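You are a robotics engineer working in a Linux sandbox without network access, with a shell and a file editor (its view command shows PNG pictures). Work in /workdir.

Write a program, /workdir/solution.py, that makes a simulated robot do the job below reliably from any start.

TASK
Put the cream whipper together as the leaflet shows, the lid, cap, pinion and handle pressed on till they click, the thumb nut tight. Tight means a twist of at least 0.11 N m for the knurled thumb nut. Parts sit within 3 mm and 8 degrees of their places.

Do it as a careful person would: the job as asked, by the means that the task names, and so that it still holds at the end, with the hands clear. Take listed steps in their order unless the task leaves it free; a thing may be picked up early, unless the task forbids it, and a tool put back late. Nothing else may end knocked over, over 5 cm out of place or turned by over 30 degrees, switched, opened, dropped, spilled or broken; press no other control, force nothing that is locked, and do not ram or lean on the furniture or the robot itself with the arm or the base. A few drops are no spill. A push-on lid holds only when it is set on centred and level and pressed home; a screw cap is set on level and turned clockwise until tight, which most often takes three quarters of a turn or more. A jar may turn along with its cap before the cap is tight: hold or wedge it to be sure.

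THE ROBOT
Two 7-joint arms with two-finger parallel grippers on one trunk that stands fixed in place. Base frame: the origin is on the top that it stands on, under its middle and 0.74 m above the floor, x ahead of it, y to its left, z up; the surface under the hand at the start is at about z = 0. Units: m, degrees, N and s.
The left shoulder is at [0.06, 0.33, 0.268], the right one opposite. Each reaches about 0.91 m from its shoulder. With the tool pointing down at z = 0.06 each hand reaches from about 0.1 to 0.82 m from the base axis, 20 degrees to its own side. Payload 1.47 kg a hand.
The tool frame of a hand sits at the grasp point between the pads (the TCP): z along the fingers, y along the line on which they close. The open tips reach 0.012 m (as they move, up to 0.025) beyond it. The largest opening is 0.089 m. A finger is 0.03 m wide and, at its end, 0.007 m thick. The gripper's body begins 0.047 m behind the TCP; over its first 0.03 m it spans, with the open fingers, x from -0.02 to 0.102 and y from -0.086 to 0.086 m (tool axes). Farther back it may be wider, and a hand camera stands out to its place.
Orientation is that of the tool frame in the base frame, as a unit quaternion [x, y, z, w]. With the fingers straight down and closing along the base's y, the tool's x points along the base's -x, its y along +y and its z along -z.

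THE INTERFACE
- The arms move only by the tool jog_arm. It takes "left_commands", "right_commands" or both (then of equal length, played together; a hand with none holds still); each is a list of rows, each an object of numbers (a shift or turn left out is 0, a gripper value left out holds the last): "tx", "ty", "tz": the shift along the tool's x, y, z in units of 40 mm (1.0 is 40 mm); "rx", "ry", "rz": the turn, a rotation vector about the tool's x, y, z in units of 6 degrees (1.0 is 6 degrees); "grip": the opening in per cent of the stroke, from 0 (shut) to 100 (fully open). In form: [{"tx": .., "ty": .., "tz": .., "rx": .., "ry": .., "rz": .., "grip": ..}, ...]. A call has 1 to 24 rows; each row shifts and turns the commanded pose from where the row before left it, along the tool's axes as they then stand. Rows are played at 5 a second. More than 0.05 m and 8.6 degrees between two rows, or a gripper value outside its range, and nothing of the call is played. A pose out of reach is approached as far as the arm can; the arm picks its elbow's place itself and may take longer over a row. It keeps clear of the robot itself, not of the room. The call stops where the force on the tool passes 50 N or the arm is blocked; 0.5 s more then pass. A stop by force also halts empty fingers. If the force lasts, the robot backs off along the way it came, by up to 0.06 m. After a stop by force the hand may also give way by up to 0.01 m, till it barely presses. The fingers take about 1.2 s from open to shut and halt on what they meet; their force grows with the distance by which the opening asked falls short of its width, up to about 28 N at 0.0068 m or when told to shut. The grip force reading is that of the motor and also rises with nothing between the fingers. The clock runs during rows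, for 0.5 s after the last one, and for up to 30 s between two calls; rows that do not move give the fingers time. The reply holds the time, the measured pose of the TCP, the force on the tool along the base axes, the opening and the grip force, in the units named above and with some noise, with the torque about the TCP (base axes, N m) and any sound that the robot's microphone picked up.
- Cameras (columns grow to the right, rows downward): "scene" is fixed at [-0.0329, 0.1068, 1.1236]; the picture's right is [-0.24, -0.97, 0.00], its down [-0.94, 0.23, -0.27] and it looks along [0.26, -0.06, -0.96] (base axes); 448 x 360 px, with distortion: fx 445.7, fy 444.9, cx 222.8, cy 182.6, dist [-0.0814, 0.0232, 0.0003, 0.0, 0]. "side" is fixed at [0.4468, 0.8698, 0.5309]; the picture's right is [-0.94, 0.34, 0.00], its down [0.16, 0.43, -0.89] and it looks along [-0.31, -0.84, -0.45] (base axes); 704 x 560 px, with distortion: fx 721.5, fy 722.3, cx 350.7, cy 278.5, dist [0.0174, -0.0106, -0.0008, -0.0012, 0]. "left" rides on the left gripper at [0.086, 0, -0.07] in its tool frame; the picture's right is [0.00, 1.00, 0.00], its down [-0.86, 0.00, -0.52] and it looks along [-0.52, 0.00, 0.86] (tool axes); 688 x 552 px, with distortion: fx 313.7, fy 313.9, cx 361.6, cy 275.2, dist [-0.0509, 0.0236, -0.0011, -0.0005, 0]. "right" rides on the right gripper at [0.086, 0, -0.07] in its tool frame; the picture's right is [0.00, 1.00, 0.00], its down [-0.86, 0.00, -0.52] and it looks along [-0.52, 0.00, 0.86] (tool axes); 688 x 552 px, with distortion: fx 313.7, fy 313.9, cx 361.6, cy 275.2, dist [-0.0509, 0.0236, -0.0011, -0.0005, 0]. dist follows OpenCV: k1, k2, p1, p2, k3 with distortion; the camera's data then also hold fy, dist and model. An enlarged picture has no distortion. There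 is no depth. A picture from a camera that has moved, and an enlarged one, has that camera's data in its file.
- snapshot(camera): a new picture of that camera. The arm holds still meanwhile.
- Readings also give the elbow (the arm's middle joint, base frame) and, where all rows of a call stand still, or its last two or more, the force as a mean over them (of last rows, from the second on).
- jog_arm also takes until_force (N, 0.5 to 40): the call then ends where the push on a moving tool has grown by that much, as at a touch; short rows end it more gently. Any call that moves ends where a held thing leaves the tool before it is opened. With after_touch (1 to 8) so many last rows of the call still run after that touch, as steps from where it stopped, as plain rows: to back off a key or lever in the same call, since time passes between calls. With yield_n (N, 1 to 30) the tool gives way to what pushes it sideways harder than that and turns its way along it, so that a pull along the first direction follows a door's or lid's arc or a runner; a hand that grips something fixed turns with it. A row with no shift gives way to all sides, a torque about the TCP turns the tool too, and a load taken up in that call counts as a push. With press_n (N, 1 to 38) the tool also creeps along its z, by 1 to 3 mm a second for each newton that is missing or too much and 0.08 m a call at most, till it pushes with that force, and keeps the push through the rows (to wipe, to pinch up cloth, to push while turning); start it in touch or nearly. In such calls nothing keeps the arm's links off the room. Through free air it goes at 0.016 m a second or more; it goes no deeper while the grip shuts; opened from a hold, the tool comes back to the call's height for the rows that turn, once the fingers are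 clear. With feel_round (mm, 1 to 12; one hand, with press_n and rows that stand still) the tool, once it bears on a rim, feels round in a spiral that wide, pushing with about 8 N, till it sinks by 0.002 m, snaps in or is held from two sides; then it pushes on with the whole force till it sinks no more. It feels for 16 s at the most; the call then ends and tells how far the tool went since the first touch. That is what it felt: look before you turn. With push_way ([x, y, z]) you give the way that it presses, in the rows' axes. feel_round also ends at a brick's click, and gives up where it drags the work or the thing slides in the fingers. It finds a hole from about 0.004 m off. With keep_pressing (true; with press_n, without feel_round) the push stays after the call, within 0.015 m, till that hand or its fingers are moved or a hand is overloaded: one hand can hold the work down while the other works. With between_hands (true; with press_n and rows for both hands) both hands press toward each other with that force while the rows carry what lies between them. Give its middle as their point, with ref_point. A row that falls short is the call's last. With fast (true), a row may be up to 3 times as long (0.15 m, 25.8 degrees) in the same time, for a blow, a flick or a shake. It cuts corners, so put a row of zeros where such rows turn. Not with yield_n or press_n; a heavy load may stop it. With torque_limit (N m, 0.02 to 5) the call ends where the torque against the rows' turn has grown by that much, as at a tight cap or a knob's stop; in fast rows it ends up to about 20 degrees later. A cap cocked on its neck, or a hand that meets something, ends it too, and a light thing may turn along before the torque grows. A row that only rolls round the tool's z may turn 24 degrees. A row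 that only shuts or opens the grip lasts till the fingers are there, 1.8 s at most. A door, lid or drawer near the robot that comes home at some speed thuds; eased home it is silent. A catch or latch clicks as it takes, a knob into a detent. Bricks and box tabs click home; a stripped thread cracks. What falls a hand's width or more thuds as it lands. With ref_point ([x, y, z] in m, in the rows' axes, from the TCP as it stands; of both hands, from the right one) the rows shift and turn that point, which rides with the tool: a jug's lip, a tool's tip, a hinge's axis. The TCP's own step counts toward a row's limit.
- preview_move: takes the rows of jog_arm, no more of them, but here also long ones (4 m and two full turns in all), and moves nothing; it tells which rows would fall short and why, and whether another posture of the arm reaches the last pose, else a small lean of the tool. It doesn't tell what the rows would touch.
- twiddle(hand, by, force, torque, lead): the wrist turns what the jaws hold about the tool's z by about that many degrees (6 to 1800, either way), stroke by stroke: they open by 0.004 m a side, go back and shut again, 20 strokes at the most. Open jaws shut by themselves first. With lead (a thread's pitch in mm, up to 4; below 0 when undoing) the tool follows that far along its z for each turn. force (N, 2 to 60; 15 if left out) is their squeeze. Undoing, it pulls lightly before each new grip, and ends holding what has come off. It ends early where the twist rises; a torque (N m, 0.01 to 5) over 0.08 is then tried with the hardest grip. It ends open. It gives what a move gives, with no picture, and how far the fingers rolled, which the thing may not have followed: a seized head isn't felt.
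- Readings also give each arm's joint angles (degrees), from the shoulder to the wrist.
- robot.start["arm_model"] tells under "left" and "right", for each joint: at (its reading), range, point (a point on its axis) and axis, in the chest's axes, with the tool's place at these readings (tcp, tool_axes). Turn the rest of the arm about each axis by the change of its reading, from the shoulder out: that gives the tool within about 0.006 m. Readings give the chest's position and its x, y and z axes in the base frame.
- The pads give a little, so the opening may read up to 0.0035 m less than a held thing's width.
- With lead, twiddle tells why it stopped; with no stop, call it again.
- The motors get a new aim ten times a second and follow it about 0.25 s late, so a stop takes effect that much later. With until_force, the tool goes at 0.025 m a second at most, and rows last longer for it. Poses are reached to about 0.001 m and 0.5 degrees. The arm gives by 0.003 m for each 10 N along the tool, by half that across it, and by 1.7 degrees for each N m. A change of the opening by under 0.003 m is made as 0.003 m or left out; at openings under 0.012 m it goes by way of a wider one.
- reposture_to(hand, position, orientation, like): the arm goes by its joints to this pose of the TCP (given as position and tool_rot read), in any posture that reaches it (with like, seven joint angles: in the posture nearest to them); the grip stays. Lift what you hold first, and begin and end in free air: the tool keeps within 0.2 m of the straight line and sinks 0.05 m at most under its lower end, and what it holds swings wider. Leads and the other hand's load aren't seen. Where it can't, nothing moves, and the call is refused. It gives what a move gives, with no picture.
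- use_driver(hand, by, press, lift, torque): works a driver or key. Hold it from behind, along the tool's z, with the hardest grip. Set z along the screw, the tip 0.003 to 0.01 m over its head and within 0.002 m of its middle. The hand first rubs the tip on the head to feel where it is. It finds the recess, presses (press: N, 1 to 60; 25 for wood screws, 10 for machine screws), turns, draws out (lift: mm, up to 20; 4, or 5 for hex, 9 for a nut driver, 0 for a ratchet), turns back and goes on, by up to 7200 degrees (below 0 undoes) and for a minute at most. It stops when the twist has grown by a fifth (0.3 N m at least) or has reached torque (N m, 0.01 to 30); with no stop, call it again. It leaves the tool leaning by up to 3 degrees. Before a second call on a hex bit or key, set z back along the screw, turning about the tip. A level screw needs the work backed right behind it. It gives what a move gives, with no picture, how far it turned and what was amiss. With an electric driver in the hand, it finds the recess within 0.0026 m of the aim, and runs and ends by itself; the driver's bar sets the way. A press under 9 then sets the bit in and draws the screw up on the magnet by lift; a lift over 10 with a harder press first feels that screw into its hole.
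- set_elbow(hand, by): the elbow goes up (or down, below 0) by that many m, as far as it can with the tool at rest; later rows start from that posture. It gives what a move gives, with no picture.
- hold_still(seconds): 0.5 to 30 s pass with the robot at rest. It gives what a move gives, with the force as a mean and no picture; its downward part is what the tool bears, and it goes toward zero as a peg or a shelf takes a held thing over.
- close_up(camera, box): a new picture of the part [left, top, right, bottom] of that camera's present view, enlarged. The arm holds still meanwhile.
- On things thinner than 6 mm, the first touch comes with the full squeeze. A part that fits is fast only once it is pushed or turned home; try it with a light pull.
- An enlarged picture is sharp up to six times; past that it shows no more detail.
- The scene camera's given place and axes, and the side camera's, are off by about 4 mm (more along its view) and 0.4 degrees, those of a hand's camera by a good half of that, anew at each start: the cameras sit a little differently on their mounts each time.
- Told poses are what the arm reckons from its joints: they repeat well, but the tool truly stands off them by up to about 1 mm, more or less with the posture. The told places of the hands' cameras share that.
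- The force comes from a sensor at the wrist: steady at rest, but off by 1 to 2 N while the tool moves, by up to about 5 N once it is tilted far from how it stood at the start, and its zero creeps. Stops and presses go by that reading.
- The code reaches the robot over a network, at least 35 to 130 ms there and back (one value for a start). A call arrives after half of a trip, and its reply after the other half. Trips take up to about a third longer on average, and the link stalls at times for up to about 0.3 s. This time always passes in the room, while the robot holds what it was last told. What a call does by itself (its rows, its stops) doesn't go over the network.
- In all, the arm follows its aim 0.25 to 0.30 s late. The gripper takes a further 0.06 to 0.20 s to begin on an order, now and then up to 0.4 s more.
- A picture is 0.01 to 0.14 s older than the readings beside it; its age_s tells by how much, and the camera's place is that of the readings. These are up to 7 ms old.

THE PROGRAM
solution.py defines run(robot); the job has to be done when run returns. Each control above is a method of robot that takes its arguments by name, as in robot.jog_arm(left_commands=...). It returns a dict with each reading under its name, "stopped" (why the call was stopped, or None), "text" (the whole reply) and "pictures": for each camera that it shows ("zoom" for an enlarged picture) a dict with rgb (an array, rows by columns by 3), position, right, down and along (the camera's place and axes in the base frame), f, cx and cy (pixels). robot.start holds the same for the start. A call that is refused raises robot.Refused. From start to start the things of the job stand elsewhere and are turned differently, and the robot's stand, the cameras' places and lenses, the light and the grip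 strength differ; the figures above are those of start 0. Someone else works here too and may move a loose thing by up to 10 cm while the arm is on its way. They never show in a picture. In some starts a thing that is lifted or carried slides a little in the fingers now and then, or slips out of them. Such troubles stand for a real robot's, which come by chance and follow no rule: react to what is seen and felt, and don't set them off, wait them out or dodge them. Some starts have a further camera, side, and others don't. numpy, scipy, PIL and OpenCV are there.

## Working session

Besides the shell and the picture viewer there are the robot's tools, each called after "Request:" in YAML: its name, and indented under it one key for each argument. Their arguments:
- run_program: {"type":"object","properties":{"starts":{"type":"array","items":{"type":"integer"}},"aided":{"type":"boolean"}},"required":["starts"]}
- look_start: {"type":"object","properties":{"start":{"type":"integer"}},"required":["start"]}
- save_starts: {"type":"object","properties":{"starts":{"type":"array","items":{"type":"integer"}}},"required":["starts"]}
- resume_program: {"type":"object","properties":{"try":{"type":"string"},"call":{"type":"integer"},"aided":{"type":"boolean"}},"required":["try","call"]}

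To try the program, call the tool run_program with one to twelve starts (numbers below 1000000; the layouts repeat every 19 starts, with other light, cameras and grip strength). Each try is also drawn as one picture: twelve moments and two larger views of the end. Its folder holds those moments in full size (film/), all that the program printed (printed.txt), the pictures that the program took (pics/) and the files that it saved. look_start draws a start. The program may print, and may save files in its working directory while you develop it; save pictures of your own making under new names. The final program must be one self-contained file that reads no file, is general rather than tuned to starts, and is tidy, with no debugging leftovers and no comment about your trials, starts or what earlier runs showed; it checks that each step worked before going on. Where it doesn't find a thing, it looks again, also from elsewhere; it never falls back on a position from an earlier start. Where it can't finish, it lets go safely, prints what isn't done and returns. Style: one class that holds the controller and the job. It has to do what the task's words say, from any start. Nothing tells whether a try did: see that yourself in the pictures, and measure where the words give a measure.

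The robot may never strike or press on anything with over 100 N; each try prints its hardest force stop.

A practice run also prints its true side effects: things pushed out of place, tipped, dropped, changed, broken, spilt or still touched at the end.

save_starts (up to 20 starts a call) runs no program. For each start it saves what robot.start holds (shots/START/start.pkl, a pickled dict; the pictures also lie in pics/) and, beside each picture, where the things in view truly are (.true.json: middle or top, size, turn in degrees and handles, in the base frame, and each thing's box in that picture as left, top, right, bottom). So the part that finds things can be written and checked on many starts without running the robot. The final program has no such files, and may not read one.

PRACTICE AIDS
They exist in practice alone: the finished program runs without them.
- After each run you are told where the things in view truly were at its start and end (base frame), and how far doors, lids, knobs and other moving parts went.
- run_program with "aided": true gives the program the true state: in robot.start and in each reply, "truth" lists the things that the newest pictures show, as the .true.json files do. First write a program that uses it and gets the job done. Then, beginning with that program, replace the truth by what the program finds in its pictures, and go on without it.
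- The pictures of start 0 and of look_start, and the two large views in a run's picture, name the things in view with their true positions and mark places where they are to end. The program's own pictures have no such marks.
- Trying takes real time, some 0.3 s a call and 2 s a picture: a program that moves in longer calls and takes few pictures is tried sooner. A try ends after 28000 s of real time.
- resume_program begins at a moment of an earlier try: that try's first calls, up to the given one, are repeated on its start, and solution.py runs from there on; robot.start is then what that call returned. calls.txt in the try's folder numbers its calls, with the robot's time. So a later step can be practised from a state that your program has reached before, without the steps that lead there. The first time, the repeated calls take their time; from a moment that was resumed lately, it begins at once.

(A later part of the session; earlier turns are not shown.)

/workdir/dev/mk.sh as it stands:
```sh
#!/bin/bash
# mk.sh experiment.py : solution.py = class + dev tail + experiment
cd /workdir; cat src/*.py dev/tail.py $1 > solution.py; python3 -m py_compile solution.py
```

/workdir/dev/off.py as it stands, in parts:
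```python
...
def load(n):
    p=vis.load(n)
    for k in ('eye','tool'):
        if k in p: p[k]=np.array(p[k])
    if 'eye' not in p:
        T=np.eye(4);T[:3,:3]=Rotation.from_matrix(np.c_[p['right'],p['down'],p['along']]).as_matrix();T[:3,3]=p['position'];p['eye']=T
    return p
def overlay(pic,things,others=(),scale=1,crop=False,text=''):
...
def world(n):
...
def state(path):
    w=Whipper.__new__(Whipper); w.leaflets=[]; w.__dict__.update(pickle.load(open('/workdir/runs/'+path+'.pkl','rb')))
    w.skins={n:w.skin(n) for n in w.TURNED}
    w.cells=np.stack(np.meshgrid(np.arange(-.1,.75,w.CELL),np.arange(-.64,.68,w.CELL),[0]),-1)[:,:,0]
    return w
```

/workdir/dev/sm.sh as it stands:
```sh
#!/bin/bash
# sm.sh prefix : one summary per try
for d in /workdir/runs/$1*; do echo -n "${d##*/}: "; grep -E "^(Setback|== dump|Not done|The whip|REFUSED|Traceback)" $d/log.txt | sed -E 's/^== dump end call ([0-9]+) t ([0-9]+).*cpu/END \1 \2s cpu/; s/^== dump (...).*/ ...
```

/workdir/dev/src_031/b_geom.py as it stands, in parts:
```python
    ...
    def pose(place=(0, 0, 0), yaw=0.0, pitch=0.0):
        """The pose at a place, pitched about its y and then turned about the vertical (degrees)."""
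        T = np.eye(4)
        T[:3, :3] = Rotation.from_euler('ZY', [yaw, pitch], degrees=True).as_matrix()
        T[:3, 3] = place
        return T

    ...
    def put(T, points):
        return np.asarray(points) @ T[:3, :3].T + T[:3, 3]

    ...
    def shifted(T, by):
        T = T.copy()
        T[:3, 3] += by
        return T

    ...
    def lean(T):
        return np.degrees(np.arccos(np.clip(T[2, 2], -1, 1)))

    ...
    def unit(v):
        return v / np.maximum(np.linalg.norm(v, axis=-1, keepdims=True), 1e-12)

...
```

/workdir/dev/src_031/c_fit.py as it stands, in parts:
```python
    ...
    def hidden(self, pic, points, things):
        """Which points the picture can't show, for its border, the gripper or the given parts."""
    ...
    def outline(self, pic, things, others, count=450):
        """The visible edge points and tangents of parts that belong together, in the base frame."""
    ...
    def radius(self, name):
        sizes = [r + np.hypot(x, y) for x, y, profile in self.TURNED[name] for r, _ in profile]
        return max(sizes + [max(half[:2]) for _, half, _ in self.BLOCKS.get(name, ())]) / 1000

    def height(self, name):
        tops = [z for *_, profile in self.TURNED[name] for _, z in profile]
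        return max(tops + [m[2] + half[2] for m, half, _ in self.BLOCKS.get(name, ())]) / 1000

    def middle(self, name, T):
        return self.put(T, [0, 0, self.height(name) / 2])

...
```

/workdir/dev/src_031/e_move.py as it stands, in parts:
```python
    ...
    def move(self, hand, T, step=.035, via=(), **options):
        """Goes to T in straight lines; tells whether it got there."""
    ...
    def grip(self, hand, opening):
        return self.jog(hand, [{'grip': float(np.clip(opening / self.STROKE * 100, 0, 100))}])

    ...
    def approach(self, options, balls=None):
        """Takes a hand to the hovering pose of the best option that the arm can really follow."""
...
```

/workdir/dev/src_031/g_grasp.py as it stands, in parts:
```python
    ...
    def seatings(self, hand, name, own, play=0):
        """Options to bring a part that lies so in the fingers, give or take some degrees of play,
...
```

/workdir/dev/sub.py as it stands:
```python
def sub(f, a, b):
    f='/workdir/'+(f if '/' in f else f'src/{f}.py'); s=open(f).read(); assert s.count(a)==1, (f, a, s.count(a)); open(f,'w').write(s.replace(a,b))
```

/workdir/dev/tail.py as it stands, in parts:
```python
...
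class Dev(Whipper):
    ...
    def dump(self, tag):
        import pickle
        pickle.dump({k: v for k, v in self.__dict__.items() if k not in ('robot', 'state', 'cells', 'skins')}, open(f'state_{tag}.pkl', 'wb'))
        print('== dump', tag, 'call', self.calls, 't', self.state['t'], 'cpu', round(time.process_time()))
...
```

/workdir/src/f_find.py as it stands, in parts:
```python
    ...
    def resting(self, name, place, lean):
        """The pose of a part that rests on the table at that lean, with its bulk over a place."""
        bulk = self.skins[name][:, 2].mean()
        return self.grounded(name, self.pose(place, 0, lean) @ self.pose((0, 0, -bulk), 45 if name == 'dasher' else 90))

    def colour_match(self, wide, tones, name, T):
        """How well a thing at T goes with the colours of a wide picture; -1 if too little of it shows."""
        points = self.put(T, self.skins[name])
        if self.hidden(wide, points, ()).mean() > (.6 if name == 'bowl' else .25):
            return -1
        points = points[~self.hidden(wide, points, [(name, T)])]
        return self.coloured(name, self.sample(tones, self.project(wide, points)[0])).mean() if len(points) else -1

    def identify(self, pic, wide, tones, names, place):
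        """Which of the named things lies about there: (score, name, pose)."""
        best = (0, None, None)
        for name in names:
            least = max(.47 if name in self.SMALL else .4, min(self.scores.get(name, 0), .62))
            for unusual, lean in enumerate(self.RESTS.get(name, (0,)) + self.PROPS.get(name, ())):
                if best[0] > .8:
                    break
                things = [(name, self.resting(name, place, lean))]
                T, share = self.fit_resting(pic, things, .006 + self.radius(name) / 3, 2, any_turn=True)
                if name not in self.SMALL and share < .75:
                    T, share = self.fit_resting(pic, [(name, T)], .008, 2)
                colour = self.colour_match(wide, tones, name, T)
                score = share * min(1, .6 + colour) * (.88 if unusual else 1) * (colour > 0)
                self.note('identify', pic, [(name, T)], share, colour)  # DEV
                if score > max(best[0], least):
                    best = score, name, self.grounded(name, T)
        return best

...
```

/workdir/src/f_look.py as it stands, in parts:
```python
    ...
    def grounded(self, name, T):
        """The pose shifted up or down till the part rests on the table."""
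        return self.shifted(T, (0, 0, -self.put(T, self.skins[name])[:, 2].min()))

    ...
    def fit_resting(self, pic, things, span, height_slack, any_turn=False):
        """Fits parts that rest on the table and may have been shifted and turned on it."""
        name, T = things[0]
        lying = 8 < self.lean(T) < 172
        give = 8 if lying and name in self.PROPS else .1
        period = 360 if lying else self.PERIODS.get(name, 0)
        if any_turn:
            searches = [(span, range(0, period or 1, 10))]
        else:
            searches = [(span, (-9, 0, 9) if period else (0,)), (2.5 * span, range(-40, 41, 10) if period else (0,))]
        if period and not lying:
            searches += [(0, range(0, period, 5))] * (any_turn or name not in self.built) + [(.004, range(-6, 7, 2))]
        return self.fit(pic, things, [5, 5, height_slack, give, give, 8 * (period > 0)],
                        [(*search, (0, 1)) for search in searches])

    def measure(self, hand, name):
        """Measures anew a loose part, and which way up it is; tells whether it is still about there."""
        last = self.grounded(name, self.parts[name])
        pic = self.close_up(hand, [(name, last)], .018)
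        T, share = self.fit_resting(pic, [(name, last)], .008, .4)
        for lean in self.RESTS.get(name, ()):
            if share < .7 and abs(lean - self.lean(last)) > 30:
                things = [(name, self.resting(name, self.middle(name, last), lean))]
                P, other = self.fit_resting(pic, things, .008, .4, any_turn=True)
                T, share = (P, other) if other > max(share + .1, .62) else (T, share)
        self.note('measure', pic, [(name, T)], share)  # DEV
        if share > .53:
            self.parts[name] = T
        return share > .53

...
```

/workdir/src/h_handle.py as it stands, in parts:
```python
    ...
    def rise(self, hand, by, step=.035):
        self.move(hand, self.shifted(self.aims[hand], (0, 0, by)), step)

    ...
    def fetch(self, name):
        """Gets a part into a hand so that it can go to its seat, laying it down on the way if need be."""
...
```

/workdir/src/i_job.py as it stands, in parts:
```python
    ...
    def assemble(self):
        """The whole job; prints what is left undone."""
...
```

```bash
cd /workdir && dev/sm.sh 033 700; for s in 84 89 79; do echo "== $s"; grep -A26 "LETTING GO" runs/033_start$s/log.txt | cut -c1-200; done
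```

```text
033_start79: das !dasher has slipped out of the fingers. 19x!dasher is not where it was. Not done: dasher, ring, lid, cap, pinion, spacer, wheel, nut, handle. END 928 1613s cpu 831 
033_start82: das !dasher has slipped out of the fingers. rin !jar is not where it was. lid !jar is not where it was. cap END 250 360s cpu 68 
033_start84: das !dasher has slipped out of the fingers. 4x!dasher is not where it was. !fingers missed the dasher. !dasher is not where it was. !fingers missed the dasher. !dasher is not where it was. !fingers missed the dasher. 3x!dasher is not where it was. !fingers missed the dasher. 3x!dasher is not where it was. !fingers missed the dasher. 2x!dasher is not where it was. Not done: dasher, ring, lid, cap, pinion, spacer, wheel, nut, handle. END 576 1051s cpu 363 
033_start89: das !dasher has slipped out of the fingers. 19x!dasher is not where it was. Not done: dasher, ring, lid, cap, pinion, spacer, wheel, nut, handle. END 1042 1986s cpu 1169 
== 84
LETTING GO
   SLIP 112 jog_arm 159.0 at [397.3 197.2 198.3] None
Setback: the dasher has slipped out of the fingers.
  still there ring 0.86
  still there handle 0.68
  still there pinion 0.76
  still there spacer 0.86
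  still there wheel -1
  still there lid 0.84
  still there cap 0.6
  still there nut 0.8
spot dasher [0.47 0.11 0.  ] 0.78 ['dasher']
k085_identify_dasher s12 at [466.48 113.28   0.25] lean 0.0 yaw 124.9
k086_identify_dasher s28 at [446.63 116.15  28.3 ] lean 90.0 yaw -10.6
  -> None 0
spot bowl [0.53 0.11 0.  ] 0.22 ['bowl']
k087_identify_bowl s14 at [571.14  74.07   0.84] lean 0.0 yaw 90.0
  -> None 0
spot dasher [0.46 0.13 0.  ] 0.65 ['dasher']
k088_identify_dasher s11 at [469.47 117.31   0.05] lean 0.0 yaw 113.8
k089_identify_dasher s58 at [462.68  85.82  29.05] lean 90.0 yaw 78.1
  -> dasher 0.51
spot bowl [0.52 0.13 0.  ] 0.31 ['bowl']
k090_identify_bowl s19 at [547.41  86.64   0.82] lean 0.0 yaw 90.0
  -> None 0
spot bowl [0.64 0.55 0.  ] 0.28 ['bowl']
k091_identify_bowl s26 at [639.56 603.88   0.21] lean 0.0 yaw 90.0
== 89
LETTING GO
   SLIP 117 jog_arm 164.1 at [424.5 165.4 198.1] None
Setback: the dasher has slipped out of the fingers.
  still there handle 0.59
  still there cap 0.63
  still there nut -1
  still there spacer 0.61
  still there wheel -1
  still there lid 0.86
  still there pinion 0.83
  still there ring 0.71
spot dasher [0.4  0.08 0.  ] 0.65 ['dasher']
k090_identify_dasher s18 at [414.99  94.56   0.2 ] lean 0.0 yaw 92.6
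k091_identify_dasher s55 at [375.74  82.48  28.35] lean 89.9 yaw -9.6
  -> dasher 0.48
spot spacer [0.44 0.03 0.  ] 0.73 ['nut', 'spacer']
k092_identify_spacer s21 at [436.97  30.95   0.05] lean 0.0 yaw 90.0
k093_identify_spacer s37 at [436.2   41.24   9.15] lean 90.0 yaw -10.2
k094_identify_nut s20 at [429.9   29.75  -0.26] lean 0.0 yaw 90.0
k095_identify_nut s30 at [432.21  28.2   12.65] lean 90.0 yaw 83.1
k096_identify_nut s25 at [424.43  21.24  14.68] lean 180.0 yaw -90.0
  -> None 0
spot pinion [0.41 0.01 0.  ] 0.63 ['pinion', 'nut', 'cap']
k097_identify_pinion s32 at [397.6   23.26   9.58] lean 90.0 yaw 81.0
k098_identify_pinion s19 at [405.19  12.76   0.23] lean 0.0 yaw 90.0
k099_identify_pinion s17 at [408.1   15.95  28.04] lean 180.0 yaw -90.0
k100_identify_nut s21 at [407.86  15.68  -0.11] lean 0.0 yaw 90.0
== 79
LETTING GO
   SLIP 119 jog_arm 158.9 at [380.4 193.7 197.9] None
Setback: the dasher has slipped out of the fingers.
   > 122 jog_arm 162.9 ['right hand out of reach, approached as far as the arm can: row 1 (row 1: the arm is stretched; short by 0.021 m and 0.0 degrees)']
  still there handle 0.62
  still there ring 0.75
  still there nut 0.83
  still there wheel -1
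  still there spacer -1
  still there cap -1
  still there pinion 0.8
  still there lid 0.85
spot dasher [0.45 0.11 0.  ] 0.65 ['dasher']
k050_identify_dasher s20 at [440.91 100.6    0.51] lean 0.0 yaw 114.2
k051_identify_dasher s35 at [405.35  86.31  28.52] lean 90.1 yaw 32.7
  -> None 0
spot spacer [ 0.47 -0.04  0.  ] 0.78 ['handle', 'pinion', 'nut', 'spacer']
k052_identify_spacer s42 at [470.42 -50.1    0.08] lean 0.0 yaw 90.0
k053_identify_spacer s39 at [471.48 -49.69   9.12] lean 90.0 yaw -54.4
k054_identify_handle s16 at [506.51 -40.81   7.65] lean 86.0 yaw -73.6
k055_identify_handle s24 at [466.04 -42.67   0.12] lean 0.0 yaw 90.0
k056_identify_pinion s32 at [457.6  -54.63   9.64] lean 90.0 yaw -66.3
k057_identify_pinion s23 at [473.4  -48.41   0.19] lean 0.0 yaw 90.0
k058_identify_pinion s26 at [471.21 -49.25  28.17] lean 180.0 yaw -90.0
k059_identify_nut s38 at [469.41 -51.03  -0.55] lean 0.0 yaw 90.0
k060_identify_nut s24 at [473.79 -57.19  12.51] lean 90.0 yaw -176.9
k061_identify_nut s21 at [471.   -49.87  14.91] lean 180.0 yaw -90.0
```

```bash
cd /workdir && cat dev/ov.py dev/off.py; ls runs/033_start84 | grep -c png; grep -E "dasher" runs/033_start84/log.txt | grep -E "^k|gripped|TRUTH" | sed -n 4,40p | cut -c1-170
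```

```text
# ov.py out cols scale files... : overlays of the noted fits
from off import *
out,cols,sc=sys.argv[1],int(sys.argv[2]),float(sys.argv[3]); ims=[]
for f in sys.argv[4:]:
    p=load(f); th=[(n,np.array(T)) for n,T in p.get('things',[])]; ot=[(n,np.array(T)) for n,T in p.get('others',[])]
    tag='/'.join(f.split('/')[-2:])[:-4]+(' %.2f'%p['share'] if 'share' in p else '')
    if th: im=overlay(p,th,ot,1,text=tag)
    else:
        im=cv2.rotate(p['rgb'][...,::-1].copy(),cv2.ROTATE_180); cv2.putText(im,tag,(3,14),0,.45,(0,255,255),1)
    ims.append(cv2.resize(im,None,fx=sc,fy=sc,interpolation=cv2.INTER_AREA))
cv2.imwrite(out,vis.mont(ims,cols))
# offline access to the class
import sys,glob,json,pickle,numpy as np,cv2
sys.path.insert(0,'/workdir/dev')
import vis
from scipy.spatial.transform import Rotation
np.set_printoptions(precision=2,suppress=True,linewidth=200)
ns={}
src=''.join(open(f).read() for f in sorted(glob.glob('/workdir/src/*.py')))
open('/tmp/whip.py','w').write(src)
exec(compile(src,'/tmp/whip.py','exec'),ns)
Whipper=ns['Whipper']
W=Whipper.__new__(Whipper)
def load(n):
    p=vis.load(n)
    for k in ('eye','tool'):
        if k in p: p[k]=np.array(p[k])
    if 'eye' not in p:
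        T=np.eye(4);T[:3,:3]=Rotation.from_matrix(np.c_[p['right'],p['down'],p['along']]).as_matrix();T[:3,3]=p['position'];p['eye']=T
    return p
def overlay(pic,things,others=(),scale=1,crop=False,text=''):
    im=cv2.resize(pic['rgb'][...,::-1].copy(),None,fx=scale,fy=scale,interpolation=cv2.INTER_CUBIC)
    P,t=W.outline(pic,things,others)
    if len(P):
        q,n=W.in_picture(pic,P,t); o,c=W.edge_offsets(pic,q,n,3)
        for a,oo,cc in zip(q,o,c):
            col=(0,255,0) if cc>.5 and abs(oo)<2 else (255,0,255)
            cv2.circle(im,tuple(np.round(((a+.5)*scale-.5)*16).astype(int)),14,col,-1,cv2.LINE_AA,4)
        if crop:
            a=np.maximum((q.min(0)-20)*scale,0).astype(int);b=((q.max(0)+20)*scale).astype(int); im=im[a[1]:b[1],a[0]:b[0]].copy()
    im=cv2.rotate(im,cv2.ROTATE_180)
    cv2.putText(im,text,(3,14),0,.45,(0,255,255),1)
    return im
def truth(s):
    T={}
    for f in glob.glob(f'/workdir/shots/{s%19}/pics/*.true.json'):
        for t in json.load(open(f))['things']: T[t['name'].split()[-1]]=t
    return T
class Fake:
    Refused=Exception
    def __init__(s,n): s.start=pickle.load(open(f'/workdir/shots/{n}/start.pkl','rb'))
def world(n):
    w=Whipper(Fake(n))
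    for k,t in truth(n).items():
        if k in w.TURNED and k not in ('bowl',):
            w.parts[k]=w.pose([*t['centre'][:2],0],t['yaw'])
            if t['tilt']>20: w.parts[k]=w.pose(t['centre'],t['yaw'],t['tilt'])@w.pose([0,0,-w.height(k)/2])
        elif k=='leaflet':
            w.leaflets=[w.pose([*t['centre'][:2],0],t['yaw']+90)]
    return w
def state(path):
    w=Whipper.__new__(Whipper); w.leaflets=[]; w.__dict__.update(pickle.load(open('/workdir/runs/'+path+'.pkl','rb')))
    w.skins={n:w.skin(n) for n in w.TURNED}
    w.cells=np.stack(np.meshgrid(np.arange(-.1,.75,w.CELL),np.arange(-.64,.68,w.CELL),[0]),-1)[:,:,0]
    return w
305
k084_load_dasher s82 at [395.65 196.46  49.92] lean 0.2 yaw 105.8 own [  1.15  -0.65 100.31] change [ 1.45 -0.77  1.77] rot [ 0.16 -0.05  3.  ] ERR [-1.18 -0.59 -0.58] ti
k085_identify_dasher s12 at [466.48 113.28   0.25] lean 0.0 yaw 124.9
k086_identify_dasher s28 at [446.63 116.15  28.3 ] lean 90.0 yaw -10.6
k088_identify_dasher s11 at [469.47 117.31   0.05] lean 0.0 yaw 113.8
k089_identify_dasher s58 at [462.68  85.82  29.05] lean 90.0 yaw 78.1
k092_measure_dasher s52 at [461.27  84.91  28.5 ] lean 90.0 yaw 78.3 ERR [13.76 64.13 -0.53] tilt 90
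k093_identify_dasher s22 at [467.36 112.78   0.08] lean 0.0 yaw 122.3
k094_identify_dasher s57 at [439.93 117.91  29.72] lean 89.9 yaw -11.8
k103_measure_dasher s43 at [444.69 119.14  28.61] lean 89.9 yaw -12.0 ERR [44.82 25.23 -0.31] tilt 90
k104_identify_dasher s15 at [464.85 148.56   0.07] lean 0.0 yaw 77.7
k105_identify_dasher s30 at [437.3  115.14  29.02] lean 90.0 yaw -7.1
k106_identify_dasher s10 at [461.9  128.75   0.05] lean 0.0 yaw 38.7
k107_identify_dasher s58 at [462.79  85.65  29.28] lean 90.1 yaw 78.1
k110_measure_dasher s52 at [461.2   84.86  28.59] lean 90.0 yaw 78.3 ERR [13.66 64.09 -0.45] tilt 90
k111_identify_dasher s25 at [467.08 112.65  -0.42] lean 0.0 yaw 122.8
k112_identify_dasher s57 at [439.55 118.04  29.8 ] lean 89.9 yaw -11.7
k121_measure_dasher s45 at [444.9  119.08  28.66] lean 89.9 yaw -12.1 ERR [45.01 25.1  -0.25] tilt 90
k122_identify_dasher s12 at [479.9  128.61   0.32] lean 0.0 yaw 65.8
k123_identify_dasher s31 at [438.42 120.16  28.67] lean 90.0 yaw -17.1
k124_identify_dasher s13 at [469.2  117.08  -0.56] lean 0.0 yaw 113.4
k125_identify_dasher s58 at [462.65  85.86  29.2 ] lean 90.0 yaw 78.1
k128_measure_dasher s55 at [461.38  85.    28.6 ] lean 90.0 yaw 78.3 ERR [13.83 64.22 -0.42] tilt 90
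  gripped dasher off [ 0.51 -0.27 -0.33] tilt 20 l t 373.0 F [-0.4, -0.1, -1.2] M [-0.05, -0.03, 0.02] w 0.0
k129_identify_dasher s20 at [467.21 112.75   0.01] lean 0.0 yaw 122.3
k130_identify_dasher s54 at [439.84 117.96  29.66] lean 89.9 yaw -11.9
k139_measure_dasher s45 at [444.86 118.92  28.67] lean 89.9 yaw -11.9 ERR [45.03 25.16 -0.25] tilt 90
k140_identify_dasher s13 at [466.63 113.27   0.27] lean 0.0 yaw 121.3
k141_identify_dasher s26 at [439.   119.45  28.84] lean 90.0 yaw -12.0
k152_identify_dasher s10 at [463.24 121.09   0.05] lean 0.0 yaw 83.6
k153_identify_dasher s58 at [462.65  85.83  29.13] lean 90.0 yaw 78.1
k156_measure_dasher s54 at [461.42  84.79  28.5 ] lean 90.0 yaw 78.3 ERR [13.9  64.01 -0.52] tilt 90
  gripped dasher off [ 0.15  0.12 -0.26] tilt 20 l t 474.2 F [-0.2, -0.2, -0.8] M [-0.01, 0.0, 0.02] w 0.0
k157_identify_dasher s22 at [467.7  111.85  -0.2 ] lean 0.0 yaw 124.8
k158_identify_dasher s54 at [439.64 118.21  29.27] lean 89.9 yaw -11.9
k167_measure_dasher s45 at [444.78 119.26  28.64] lean 89.9 yaw -12.0 ERR [44.92 25.41 -0.27] tilt 90
k168_identify_dasher s11 at [480.24 129.75   0.13] lean 0.0 yaw 65.6
k169_identify_dasher s29 at [438.48 120.02  29.42] lean 90.0 yaw -17.1
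```

```bash
cd /workdir && . dev/env; R=runs/033_start84; python3 dev/ov.py v/a.png 3 .62 $R/k086*.png $R/k089*.png $R/k092*.png runs/033_start89/k091*.png $(ls runs/033_start89/k*measure_dasher*.png | head -1) $(ls runs/033_start79/k*measure_dasher*.png | head -1)
```

```text
(no output)
```

View /workdir/v/a.png

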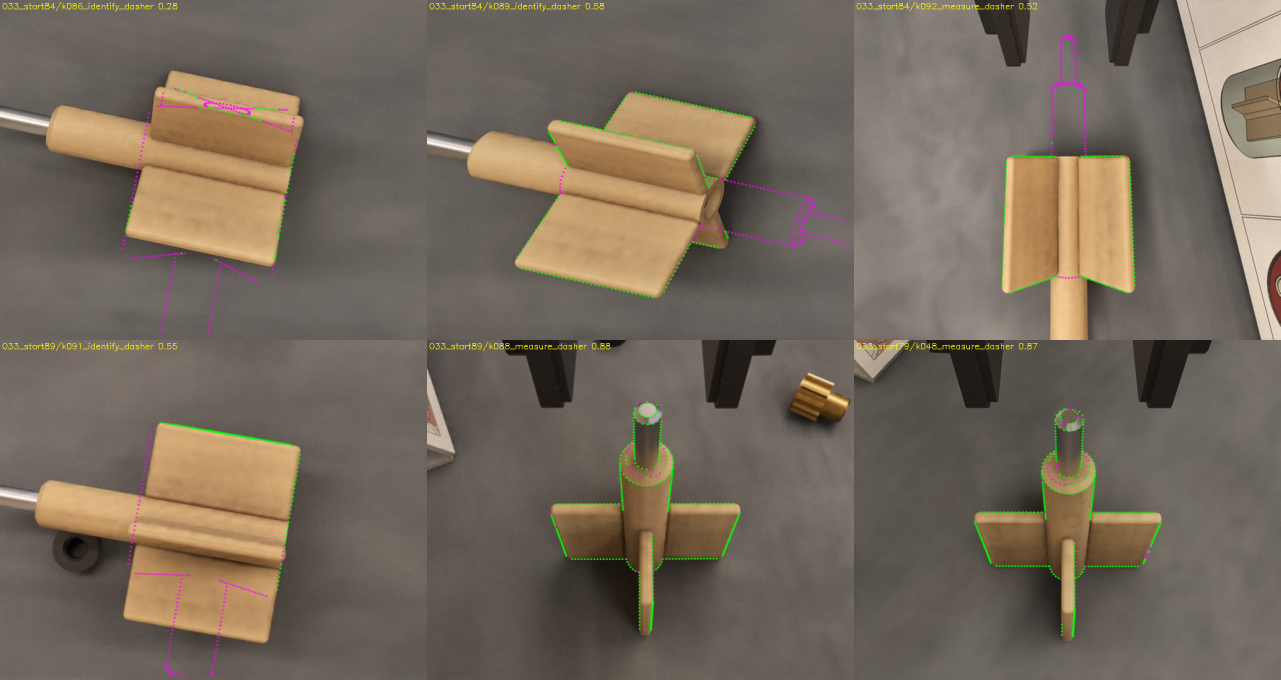

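```bash
cd /workdir && . dev/env; python3 - <<'E'
import sys; sys.path.insert(0,'dev')
from sub import sub
sub('c_fit', '''    def in_picture(self, pic, points, tangents):''', '''    def bulk(self, name, T):
        """The point of a part's axis round which most of it lies."""
        return self.put(T, [0, 0, np.median(self.skins[name][:, 2])])

    def in_picture(self, pic, points, tangents):''')
sub('c_fit', '''        centre = self.middle(*things[0])
        per_m''', '''        centre = self.bulk(*things[0]) if things[0][0] == 'dasher' else self.middle(*things[0])
        per_m''')
E
python3 - <<'E'
import sys; sys.path.insert(0,'/workdir/dev')
from off import *
w=world(0)
for n in w.TURNED: print(n, w.height(n)*500, (w.skins[n][:,2].mean()*1000).round(1), np.median(w.skins[n][:,2])*1000)
E
grep -n "self.middle(" src/*.py | cut -c1-190
```

```text
jar 53.9 46.4 44.4
dasher 61.5 38.0 33.6
ring 3.25 3.5 3.2
lid 27.400000000000002 15.0 13.5
cap 8.5 7.8 9.0
pinion 14.0 13.0 10.7
spacer 4.5 4.5 4.5
wheel 11.5 6.1 6.0
nut 7.5 8.1 9.4
handle 25.5 23.5 22.5
pin 8.25 9.2 10.3
bowl 39.5 49.2 64.0
src/c_fit.py:53:            aside = np.linalg.norm(np.cross(self.middle(name, T) - points, ways), axis=1)
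src/c_fit.py:61:        view = 300 * max(self.project(pic, self.middle(*things[0]))[1], .05) / pic['f']
src/c_fit.py:102:        centre = self.bulk(*things[0]) if things[0][0] == 'dasher' else self.middle(*things[0])
src/c_fit.py:155:            centre = self.middle(name, T)
src/c_fit.py:159:            drift = np.r_[(centre - self.middle(name, prior)) @ frame,
src/f_look.py:57:                things = [(name, self.resting(name, self.middle(name, last), lean))]
src/g_grasp.py:92:            goal = self.shifted(goal, self.middle(name, P) - self.middle(name, goal))
```

```bash
cd /workdir && . dev/env; python3 - <<'E'
import sys; sys.path.insert(0,'dev')
from sub import sub
sub('c_fit', "centre = self.bulk(*things[0]) if things[0][0] == 'dasher' else self.middle(*things[0])", "centre = self.bulk(*things[0])")
sub('c_fit', "np.median(self.skins[name][:, 2])", "self.skins[name][:, 2].mean()")
sub('f_find', '''        bulk = self.skins[name][:, 2].mean()
        return self.grounded(name, self.pose(place, 0, lean) @ self.pose((0, 0, -bulk), 45 if name == 'dasher' else 90))
''', '''        T = self.pose(pitch=lean) @ self.pose(yaw=45 if name == 'dasher' else 90)
        return self.grounded(name, self.shifted(T, place - self.bulk(name, T)))

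    def rests(self, name, place, props=()):
        """The poses in which a part may rest there, the likeliest first. The dasher may lie on one
        blade as well as on two."""
        poses = [self.resting(name, place, lean) for lean in self.RESTS.get(name, (0,)) + props]
        return poses + [self.grounded(name, poses[-1] @ self.pose(yaw=45))] * (name == 'dasher')
''')
sub('f_find', '''            for unusual, lean in enumerate(self.RESTS.get(name, (0,)) + self.PROPS.get(name, ())):
                if best[0] > .8:
                    break
                things = [(name, self.resting(name, place, lean))]
                T, share = self.fit_resting(pic, things, .006 + self.radius(name) / 3, 2, any_turn=True)
''', '''            for unusual, T in enumerate(self.rests(name, place, self.PROPS.get(name, ()))):
                if best[0] > .8:
                    break
                T, share = self.fit_resting(pic, [(name, T)], .006 + self.radius(name) / 3, 2, any_turn=True)
''')
sub('f_look', '''        for lean in self.RESTS.get(name, ()):
            if share < .7 and abs(lean - self.lean(last)) > 30:
                things = [(name, self.resting(name, self.middle(name, last), lean))]
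                P, other = self.fit_resting(pic, things, .008, .4, any_turn=True)
''', '''        for P in self.rests(name, self.bulk(name, last)) if name in self.RESTS else ():
            if share < .7:
                P, other = self.fit_resting(pic, [(name, P)], .008, .4, any_turn=True)
''')
sub('f_look', "give = 8 if lying and name in self.PROPS else .1", "give = 8 if lying and name not in self.SMALL else .1")
E
cat > dev/t_dash.py <<'E'
from off import *
import re,time
w=world(0); w.parts={}
for s,true in ((84,(.46,.081)),(89,(.406,.043)),(79,(.456,.076))):
    R=f'/workdir/runs/033_start{s}'; L=open(R+'/log.txt').read().split('LETTING GO')[1].split('\n'); k=0; seen=[]
    for i,l in enumerate(L):
        if l.startswith('spot dasher') and k<6:
            place=np.array([float(v) for v in re.findall(r'-?\d+\.\d*',l)[:3]])
            if any(np.linalg.norm(place-p)<.001 for p in seen): continue
            seen.append(place)
            p=load(R+'/'+L[i+1].split()[0]+'.png'); k+=1; out=[]; t0=time.time()
            for T in w.rests('dasher',place):
                T,sh=w.fit_resting(p,[('dasher',T)],.006+w.radius('dasher')/3,2,any_turn=True)
                if sh<.75: T,sh=w.fit_resting(p,[('dasher',T)],.008,2)
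                out.append(f"{sh:.2f} err {np.linalg.norm(w.middle('dasher',T)[:2]-true)*1000:3.0f} z {w.middle('dasher',T)[2]*1000:.0f}")
            print(s,place,out,round(time.time()-t0,1))
E
cd dev && python3 t_dash.py
```

```text
84 [0.47 0.11 0.  ] ['0.11 err  32 z 62', '0.89 err   1 z 28', '0.53 err  18 z 36'] 5.0
84 [0.46 0.13 0.  ] ['0.09 err  49 z 61', '0.58 err  67 z 29', '0.34 err   4 z 37'] 6.0
89 [0.4  0.08 0.  ] ['0.18 err  52 z 62', '0.52 err   9 z 29', '0.88 err   2 z 38'] 5.0
89 [0.43 0.07 0.  ] ['0.13 err  18 z 61', '0.49 err  42 z 28', '0.89 err   1 z 38'] 4.9
89 [0.17 0.67 0.  ] ['0.29 err 643 z 61', '0.70 err 621 z 28', '0.29 err 657 z 38'] 5.1
89 [0.43 0.08 0.  ] ['0.10 err  46 z 62', '0.50 err  44 z 29', '0.88 err   2 z 38'] 5.2
89 [0.58 0.37 0.  ] ['0.14 err 368 z 62', '0.28 err 390 z 28', '0.28 err 402 z 38'] 5.6
89 [0.58 0.44 0.  ] ['0.08 err 421 z 62', '0.23 err 450 z 29', '0.34 err 430 z 38'] 5.6
79 [0.45 0.11 0.  ] ['0.20 err  29 z 62', '0.54 err  20 z 28', '0.87 err   1 z 38'] 5.0
79 [0.44 0.11 0.  ] ['0.23 err  19 z 62', '0.45 err  49 z 28', '0.58 err  66 z 37'] 5.7
79 [0.44 0.1  0.  ] ['0.19 err  33 z 61', '0.60 err   2 z 31', '0.93 err   1 z 37'] 4.8
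79 [0.6  0.45 0.  ] ['0.16 err 398 z 61', '0.18 err 421 z 29', '0.18 err 410 z 38'] 3.8
79 [0.59 0.56 0.  ] ['0.08 err 486 z 61', '0.24 err 512 z 28', '0.15 err 499 z 38'] 4.7
79 [0.6  0.46 0.  ] ['0.16 err 398 z 61', '0.22 err 425 z 29', '0.43 err 438 z 39'] 3.6
```

```bash
cd /workdir && . dev/env; python3 - <<'E'
import sys; sys.path.insert(0,'dev')
from sub import sub
sub('c_fit', "        return self.put(T, [0, 0, self.skins[name][:, 2].mean()])", "        x, y, z = self.skins[name].T\n        return self.put(T, [0, 0, np.average(z, weights=x * x + y * y)])")
sub('f_look', '''            searches = [(span, range(0, period or 1, 10))]
''', '''            searches = [(span, range(0, period or 1, 10))] * (1 + (lying and name == 'dasher'))
''')
E
cd dev && python3 t_dash.py; python3 - <<'E'
from off import *
w=world(0)
print({n: round(w.bulk(n,np.eye(4))[2]*1000,1) for n in w.TURNED})
E
cd ..; grep -A4 "spot dasher \[0.17 0.67" runs/033_start89/log.txt | head -5
```

```text
84 [0.47 0.11 0.  ] ['0.12 err  32 z 62', '0.89 err   1 z 28', '0.53 err  17 z 36'] 4.7
84 [0.46 0.13 0.  ] ['0.09 err  49 z 61', '0.85 err   2 z 29', '0.37 err   4 z 36'] 4.4
89 [0.4  0.08 0.  ] ['0.18 err  52 z 62', '0.59 err  43 z 28', '0.85 err   1 z 39'] 5.2
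89 [0.43 0.07 0.  ] ['0.23 err   2 z 62', '0.63 err  83 z 29', '0.89 err   1 z 38'] 5.0
89 [0.17 0.67 0.  ] ['0.29 err 643 z 61', '0.71 err 623 z 29', '0.67 err 614 z 38'] 5.5
89 [0.43 0.08 0.  ] ['0.14 err  57 z 61', '0.60 err  87 z 29', '0.88 err   2 z 38'] 5.4
89 [0.58 0.37 0.  ] ['0.14 err 368 z 61', '0.27 err 390 z 29', '0.27 err 403 z 37'] 6.4
89 [0.58 0.44 0.  ] ['0.09 err 424 z 61', '0.22 err 456 z 28', '0.33 err 429 z 39'] 6.7
79 [0.45 0.11 0.  ] ['0.20 err  26 z 62', '0.53 err  20 z 28', '0.87 err   1 z 38'] 5.6
79 [0.44 0.11 0.  ] ['0.23 err  19 z 62', '0.45 err  49 z 28', '0.90 err   1 z 37'] 5.4
79 [0.44 0.1  0.  ] ['0.19 err  33 z 61', '0.60 err   2 z 31', '0.93 err   1 z 37'] 5.5
79 [0.6  0.45 0.  ] ['0.16 err 398 z 61', '0.19 err 410 z 28', '0.15 err 404 z 39'] 5.7
79 [0.59 0.56 0.  ] ['0.08 err 483 z 62', '0.24 err 513 z 28', '0.25 err 550 z 38'] 6.6
79 [0.6  0.46 0.  ] ['0.16 err 398 z 61', '0.23 err 425 z 29', '0.16 err 404 z 39'] 5.9
{'jar': np.float64(49.7), 'dasher': np.float64(29.2), 'ring': np.float64(3.5), 'lid': np.float64(14.1), 'cap': np.float64(7.5), 'pinion': np.float64(12.0), 'spacer': np.float64(4.5), 'wheel': np.float64(6.2), 'nut': np.float64(9.0), 'handle': np.float64(27.7), 'pin': np.float64(8.5), 'bowl': np.float64(57.3)}
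spot dasher [0.17 0.67 0.  ] 0.57 ['dasher']
k122_identify_dasher s29 at [179.81 645.25  -0.25] lean 0.0 yaw 90.0
k123_identify_dasher s23 at [261.76 686.59  28.31] lean 90.0 yaw -158.0
  -> None 0
spot bowl [0.64 0.42 0.  ] 0.33 ['bowl']
```

```bash
cd /workdir/dev && . ./env; python3 - <<'E'
from off import *
w=world(0); w.parts={}
p=load('/workdir/runs/033_start89/k122_identify_dasher.png'); ims=[]
for T in w.rests('dasher',np.array([.17,.67,0]))[1:]:
    T,sh=w.fit_resting(p,[('dasher',T)],.006+w.radius('dasher')/3,2,any_turn=True)
    if sh<.75: T,sh=w.fit_resting(p,[('dasher',T)],.008,2)
    print(sh,w.bulk('dasher',T),len(w.outline(p,[('dasher',T)],[])[0]), w.hidden(p,w.put(T,w.skins['dasher']),()).mean())
    ims.append(cv2.resize(overlay(p,[('dasher',T)]),None,fx=.6,fy=.6))
cv2.imwrite('/workdir/v/a.png',np.hstack(ims))
E
```

```text
0.711715387485726 [0.19 0.63 0.03] 184 0.4857456140350877
0.6744272418860826 [0.2  0.62 0.04] 193 0.5109649122807017
```

View /workdir/v/a.png

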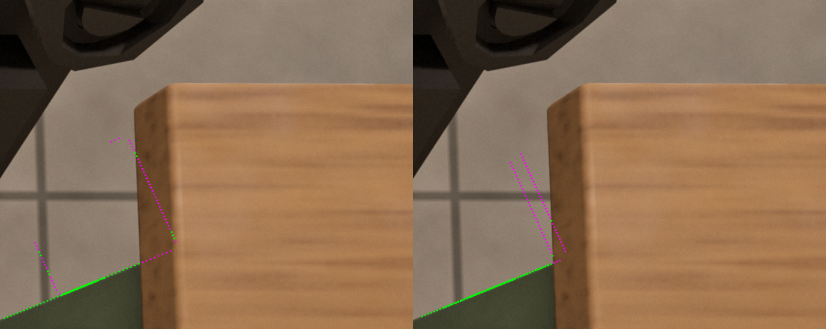

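```bash
cd /workdir && . dev/env; python3 - <<'E'
import sys; sys.path.insert(0,'dev')
from sub import sub
sub('f_find', '''                colour = self.colour_match(wide, tones, name, T)
                score = share * min(1, .6 + colour) * (.88 if unusual else 1) * (colour > 0)
''', '''                colour = self.colour_match(wide, tones, name, T) * self.shows(pic, name, T, .38)
                score = share * min(1, .6 + colour) * (.88 if unusual else 1) * (colour > 0)
''')
sub('f_find', '''    def colour_match(self, wide, tones, name, T):
        """How well a thing at T goes with the colours of a wide picture; -1 if too little of it shows."""
        points = self.put(T, self.skins[name])
        if self.hidden(wide, points, ()).mean() > (.6 if name == 'bowl' else .25):
            return -1
''', '''    def shows(self, pic, name, T, cut):
        """Whether no more than that share of a thing is cut off; the bowl may be half out of sight."""
        return self.hidden(pic, self.put(T, self.skins[name]), ()).mean() <= (.6 if name == 'bowl' else cut)

    def colour_match(self, wide, tones, name, T):
        """How well a thing at T goes with the colours of a wide picture; -1 if too little of it shows."""
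        if not self.shows(wide, name, T, .25):
            return -1
        points = self.put(T, self.skins[name])
''')
sub('dev/t_dash.py', '''out.append(f"{sh:.2f} err''', '''out.append(f"{sh:.2f} cut {w.hidden(p,w.put(T,w.skins['dasher']),()).mean():.2f} err''')
E
cd dev; python3 t_dash.py | cut -c1-150; cat t_ident.py | head -30; cat t_rest.py | head -30
```

```text
84 [0.47 0.11 0.  ] ['0.12 cut 0.00 err  32 z 62', '0.89 cut 0.03 err   1 z 28', '0.53 cut 0.03 err  17 z 36'] 5.6
84 [0.46 0.13 0.  ] ['0.09 cut 0.00 err  49 z 61', '0.85 cut 0.02 err   2 z 29', '0.37 cut 0.02 err   4 z 36'] 5.5
89 [0.4  0.08 0.  ] ['0.18 cut 0.00 err  52 z 62', '0.59 cut 0.07 err  43 z 28', '0.85 cut 0.03 err   1 z 39'] 5.6
89 [0.43 0.07 0.  ] ['0.23 cut 0.01 err   2 z 62', '0.63 cut 0.13 err  83 z 29', '0.89 cut 0.03 err   1 z 38'] 5.4
89 [0.17 0.67 0.  ] ['0.29 cut 0.24 err 643 z 61', '0.71 cut 0.49 err 623 z 29', '0.67 cut 0.51 err 614 z 38'] 4.9
89 [0.43 0.08 0.  ] ['0.14 cut 0.00 err  57 z 61', '0.60 cut 0.13 err  87 z 29', '0.88 cut 0.03 err   2 z 38'] 4.6
89 [0.58 0.37 0.  ] ['0.14 cut 0.03 err 368 z 61', '0.27 cut 0.08 err 390 z 29', '0.27 cut 0.05 err 403 z 37'] 5.2
89 [0.58 0.44 0.  ] ['0.09 cut 0.04 err 424 z 61', '0.22 cut 0.06 err 456 z 28', '0.33 cut 0.09 err 429 z 39'] 5.5
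79 [0.45 0.11 0.  ] ['0.20 cut 0.00 err  26 z 62', '0.53 cut 0.00 err  20 z 28', '0.87 cut 0.03 err   1 z 38'] 5.7
79 [0.44 0.11 0.  ] ['0.23 cut 0.00 err  19 z 62', '0.45 cut 0.05 err  49 z 28', '0.90 cut 0.00 err   1 z 37'] 5.1
79 [0.44 0.1  0.  ] ['0.19 cut 0.00 err  33 z 61', '0.60 cut 0.00 err   2 z 31', '0.93 cut 0.01 err   1 z 37'] 5.2
79 [0.6  0.45 0.  ] ['0.16 cut 0.12 err 398 z 61', '0.19 cut 0.15 err 410 z 28', '0.15 cut 0.20 err 404 z 39'] 6.1
79 [0.59 0.56 0.  ] ['0.08 cut 0.00 err 483 z 62', '0.24 cut 0.01 err 513 z 28', '0.25 cut 0.03 err 550 z 38'] 6.7
79 [0.6  0.46 0.  ] ['0.16 cut 0.13 err 398 z 61', '0.23 cut 0.19 err 425 z 29', '0.16 cut 0.23 err 404 z 39'] 6.2
from off import *
import time,collections
from multiprocessing import Pool
def one(s):
    out=[]
    w=Whipper(Fake(s%19)); tr=truth(s); log=[]
    w.note=lambda tag,pic,th,share,col=0: log.append((th[0][0],round(w.lean(th[0][1])),share,col,th[0][1]))
    for f in sorted(glob.glob(f'runs/014_start{s}/k*.png')):
        p=load(f)
        if 'wide' in f:
            wide=p; clear=w.uncovered(p); tones=w.against_table(p,clear); continue
        if 'zoom' not in f: continue
        n=f.split('_')[-1][:-4]; c=np.array([*p['truth']['centre'][:2],0])
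        sp=[x for x in w.patches(wide,tones,clear,n) if np.linalg.norm(x[2]-c)<.04]
        if not sp: out.append((n,f,None)); continue
        log.clear(); t0=time.time()
        sc,m,T=w.identify(p,wide,tones,w.SMALL if n in w.SMALL else [n],sp[0][2])
        sco=sorted([(round(float(sh*min(1,.6+co)*(1 if l==w.RESTS.get(a,(0,))[0] else .85)),2),a,l) for a,l,sh,co,_ in log if sh*min(1,.6+co)*(1 if l==w.RESTS.get(a,(0,))[0] else .85)>=0])[::-1]
        out.append((n,f,m,sco[:2],np.linalg.norm(w.middle(m,T)[:2]-c[:2])*1e3,(w.yaw(T)-p['truth']['yaw']+180)%360-180,time.time()-t0,sp[0][0],np.linalg.norm(sp[0][2]-c)*1e3))
    return out
cv2.setNumThreads(1)
R=sum(Pool(2).map(one,range(19,29)),[])
for n in W.LOOKS:
    r=[x for x in R if x[0]==n]; ok=[x for x in r if x[2]]
    if not ok: continue
    print(n,len(r),'nospot',[x[1][14:22] for x in r if not x[2]],'scores',np.sort([x[3][0][0] for x in ok]),'err',np.max([x[4] for x in ok]).round(1),'spoterr',np.max([x[8] for x in ok]).round(),'t',np.mean([x[6] for x in ok]).round(1))
    if n in W.SMALL: print('    second',sorted([x[3][1] for x in ok])[-4:])
    for x in ok:
        if x[2]!=n or x[4]>6 or x[3][0][2]!={'pinion':90,'handle':86}.get(n,0) or n in('lid','wheel') and abs(x[5])>3: print('   BAD',x)
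# fit_resting on saved measure / whipper pictures, with a disturbed prior
from off import *
import time,re,collections
from multiprocessing import Pool
w=state('024_start39/state_dasher')
def shrink(p,T,name):
    d=w.project(p,w.middle(name,T))[1]; k=w.DETAIL/(p['f']/d)
    if k<.95:
        p=dict(p,rgb=cv2.resize(p['rgb'],None,fx=k,fy=k,interpolation=cv2.INTER_AREA),f=p['f']*k,cx=(p['cx']+.5)*k-.5,cy=(p['cy']+.5)*k-.5)
        if 'fy' in p: p['fy']*=k
    return p
def one(f):
    p=load(f); th=[(n,np.array(T)) for n,T in p['things']]; name,T=th[0]; p=shrink(p,T,name)
    w.parts={n:np.array(P) for n,P in p['others']}; w.held=None
    ref,s0=w.fit_resting(p,th,.008,.5); out=[]
    rng=np.random.default_rng(len(f)+int(re.search(r'k(\d+)',f)[1]))
    for big in (0,1):
        d=rng.uniform(-1,1,3)*[1,1,0]*(.004,.016)[big]; a=rng.uniform(-1,1)*(3,25)[big]
        c=w.middle(name,T); M=w.pose(c+d,a)@w.pose(-c); t0=time.time()
        P,s=w.fit_resting(p,[(n,M@Q) for n,Q in th],.008,.5)
        per=360 if 30<w.lean(T)<150 else w.PERIODS.get(name,0)
        out.append((s,np.linalg.norm(P[:3,3]-ref[:3,3])*1e3,abs((w.yaw(P)-w.yaw(ref)+per/2)%per-per/2) if per else 0,time.time()-t0))
    return f.split('_',2)[2][:-4],f,p['share'],s0,np.linalg.norm(ref[:3,3]-T[:3,3])*1e3,out
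fs=[]
for d in sorted(glob.glob(sys.argv[1])):
    per=collections.Counter()
    for f in sorted(glob.glob(d+'/k*_measure_*.png')+glob.glob(d+'/k*_whipper_*.png')):
        n=f.split('_',2)[2]; per[n]+=1
        if per[n]<=(5 if 'whip' in n else 2) and json.load(open(f[:-3]+'json'))['share']>.4: fs.append(f)
cv2.setNumThreads(1)
```

```bash
cd /workdir && . dev/env; python3 - <<'E'
import sys; sys.path.insert(0,'dev')
from sub import sub
sub('f_find', "self.shows(pic, name, T, .38)", "self.shows(pic, name, T)")
sub('f_find', "self.shows(wide, name, T, .25)", "self.shows(wide, name, T)")
sub('f_find', '''    def shows(self, pic, name, T, cut):
        """Whether no more than that share of a thing is cut off; the bowl may be half out of sight."""
        return self.hidden(pic, self.put(T, self.skins[name]), ()).mean() <= (.6 if name == 'bowl' else cut)
''', '''    def shows(self, pic, name, T):
        """Whether enough of a thing at T would be in the picture to judge it."""
        return self.hidden(pic, self.put(T, self.skins[name]), ()).mean() <= (.6 if name == 'bowl' else .25)
''')
E
tail -12 dev/t_rest.py; cd dev; time python3 t_rest.py '/workdir/runs/031_start8[239]' 2>&1 | cut -c1-220 | tail -30
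```

```text
    per=collections.Counter()
    for f in sorted(glob.glob(d+'/k*_measure_*.png')+glob.glob(d+'/k*_whipper_*.png')):
        n=f.split('_',2)[2]; per[n]+=1
        if per[n]<=(5 if 'whip' in n else 2) and json.load(open(f[:-3]+'json'))['share']>.4: fs.append(f)
cv2.setNumThreads(1)
R=Pool(2).map(one,fs,1)
for n in sorted({x[0] for x in R}):
    r=[x for x in R if x[0]==n]
    print(n,len(r),'share',np.sort([x[3] for x in r])[[0,len(r)//4,len(r)//2,-1]],'small err',np.sort([x[5][0][1] for x in r])[[len(r)//2,-1]],'big err',np.sort([x[5][1][1] for x in r])[[len(r)//2,-1]],'t',np.mean([x[5][0][3] for x in r]).round(1))
    for x in r:
        for i,o in enumerate(x[5]):
            if o[1]>1.2 or o[2]>2: print('    ',x[1][9:26],i,'ref %.2f moved %.1f'%(x[3],x[4]),np.array(o[:3]))
measure_cap 3 share [0.63 0.63 0.72 0.84] small err [0.02 0.04] big err [0.01 0.02] t 0.3
measure_dasher 3 share [0.88 0.88 0.89 0.9 ] small err [0.   0.01] big err [0.   0.02] t 0.3
measure_handle 6 share [0.91 0.93 0.94 0.95] small err [0.02 0.12] big err [0.01 0.02] t 0.1
measure_lid 3 share [0.85 0.85 0.85 0.9 ] small err [0.02 0.02] big err [0.01 0.01] t 0.7
measure_nut 3 share [0.78 0.78 0.8  0.82] small err [0.02 0.4 ] big err [0.01 0.09] t 0.1
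measure_pinion 6 share [0.61 0.65 0.68 0.73] small err [0.04 0.53] big err [0.04 0.1 ] t 0.6
measure_ring 4 share [0.91 0.92 0.92 0.93] small err [0.01 0.04] big err [0.01 0.01] t 0.1
measure_spacer 3 share [0.86 0.86 0.87 0.89] small err [0.01 0.03] big err [0.01 0.05] t 0.1
measure_wheel 4 share [0.61 0.61 0.65 0.65] small err [0.01 0.01] big err [0.02 0.02] t 0.9
whipper_jar 15 share [0.49 0.55 0.59 0.62] small err [0.02 0.07] big err [0.02 0.06] t 1.2
whipper_lid 15 share [0.72 0.76 0.8  0.87] small err [0.   0.04] big err [0.01 0.05] t 1.6
real	1m28.824s
user	2m54.753s
sys	0m0.765s
```

```bash
cd /workdir && . dev/env; cat > dev/e16.py <<'E'
class Stress(Dev):
    todo = None
    def mount(self, name):
        if self.todo is None:
            self.todo = {'dasher', 'ring'}
            self.TRIES = 7
            self.rng = np.random.default_rng(int(self.state['t'] * 10))
        if name == 'lid':
            raise SystemExit
        if name in self.todo:
            self.todo.discard(name)
            self.fetch(name)
            h = self.held[0]
            if name == 'dasher':
                self.move(h, self.shifted(self.aims[h] @ self.pose(pitch=self.rng.choice([-42, 42])), (0, 0, -.012)))
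            else:
                o = self.approach(self.seatings(h, name, self.held[2]))
                way = self.unit((self.aims[h][:3, 3] - self.parts['jar'][:3, 3]) * [1, 1, 0])
                self.move(h, self.shifted(self.aims[h], way * self.rng.uniform(.07, .09) + [0, 0, -.03]))
            print('LETTING GO')
            self.grip(h, .06); self.rise(h, .06); self.grip(h, 0)
        super().mount(name)
def run(robot):
    w = Stress(robot)
    try:
        w.assemble()
    except SystemExit:
        pass
    w.dump('end')
E
dev/mk.sh dev/e16.py
```

```text
(no output)
```

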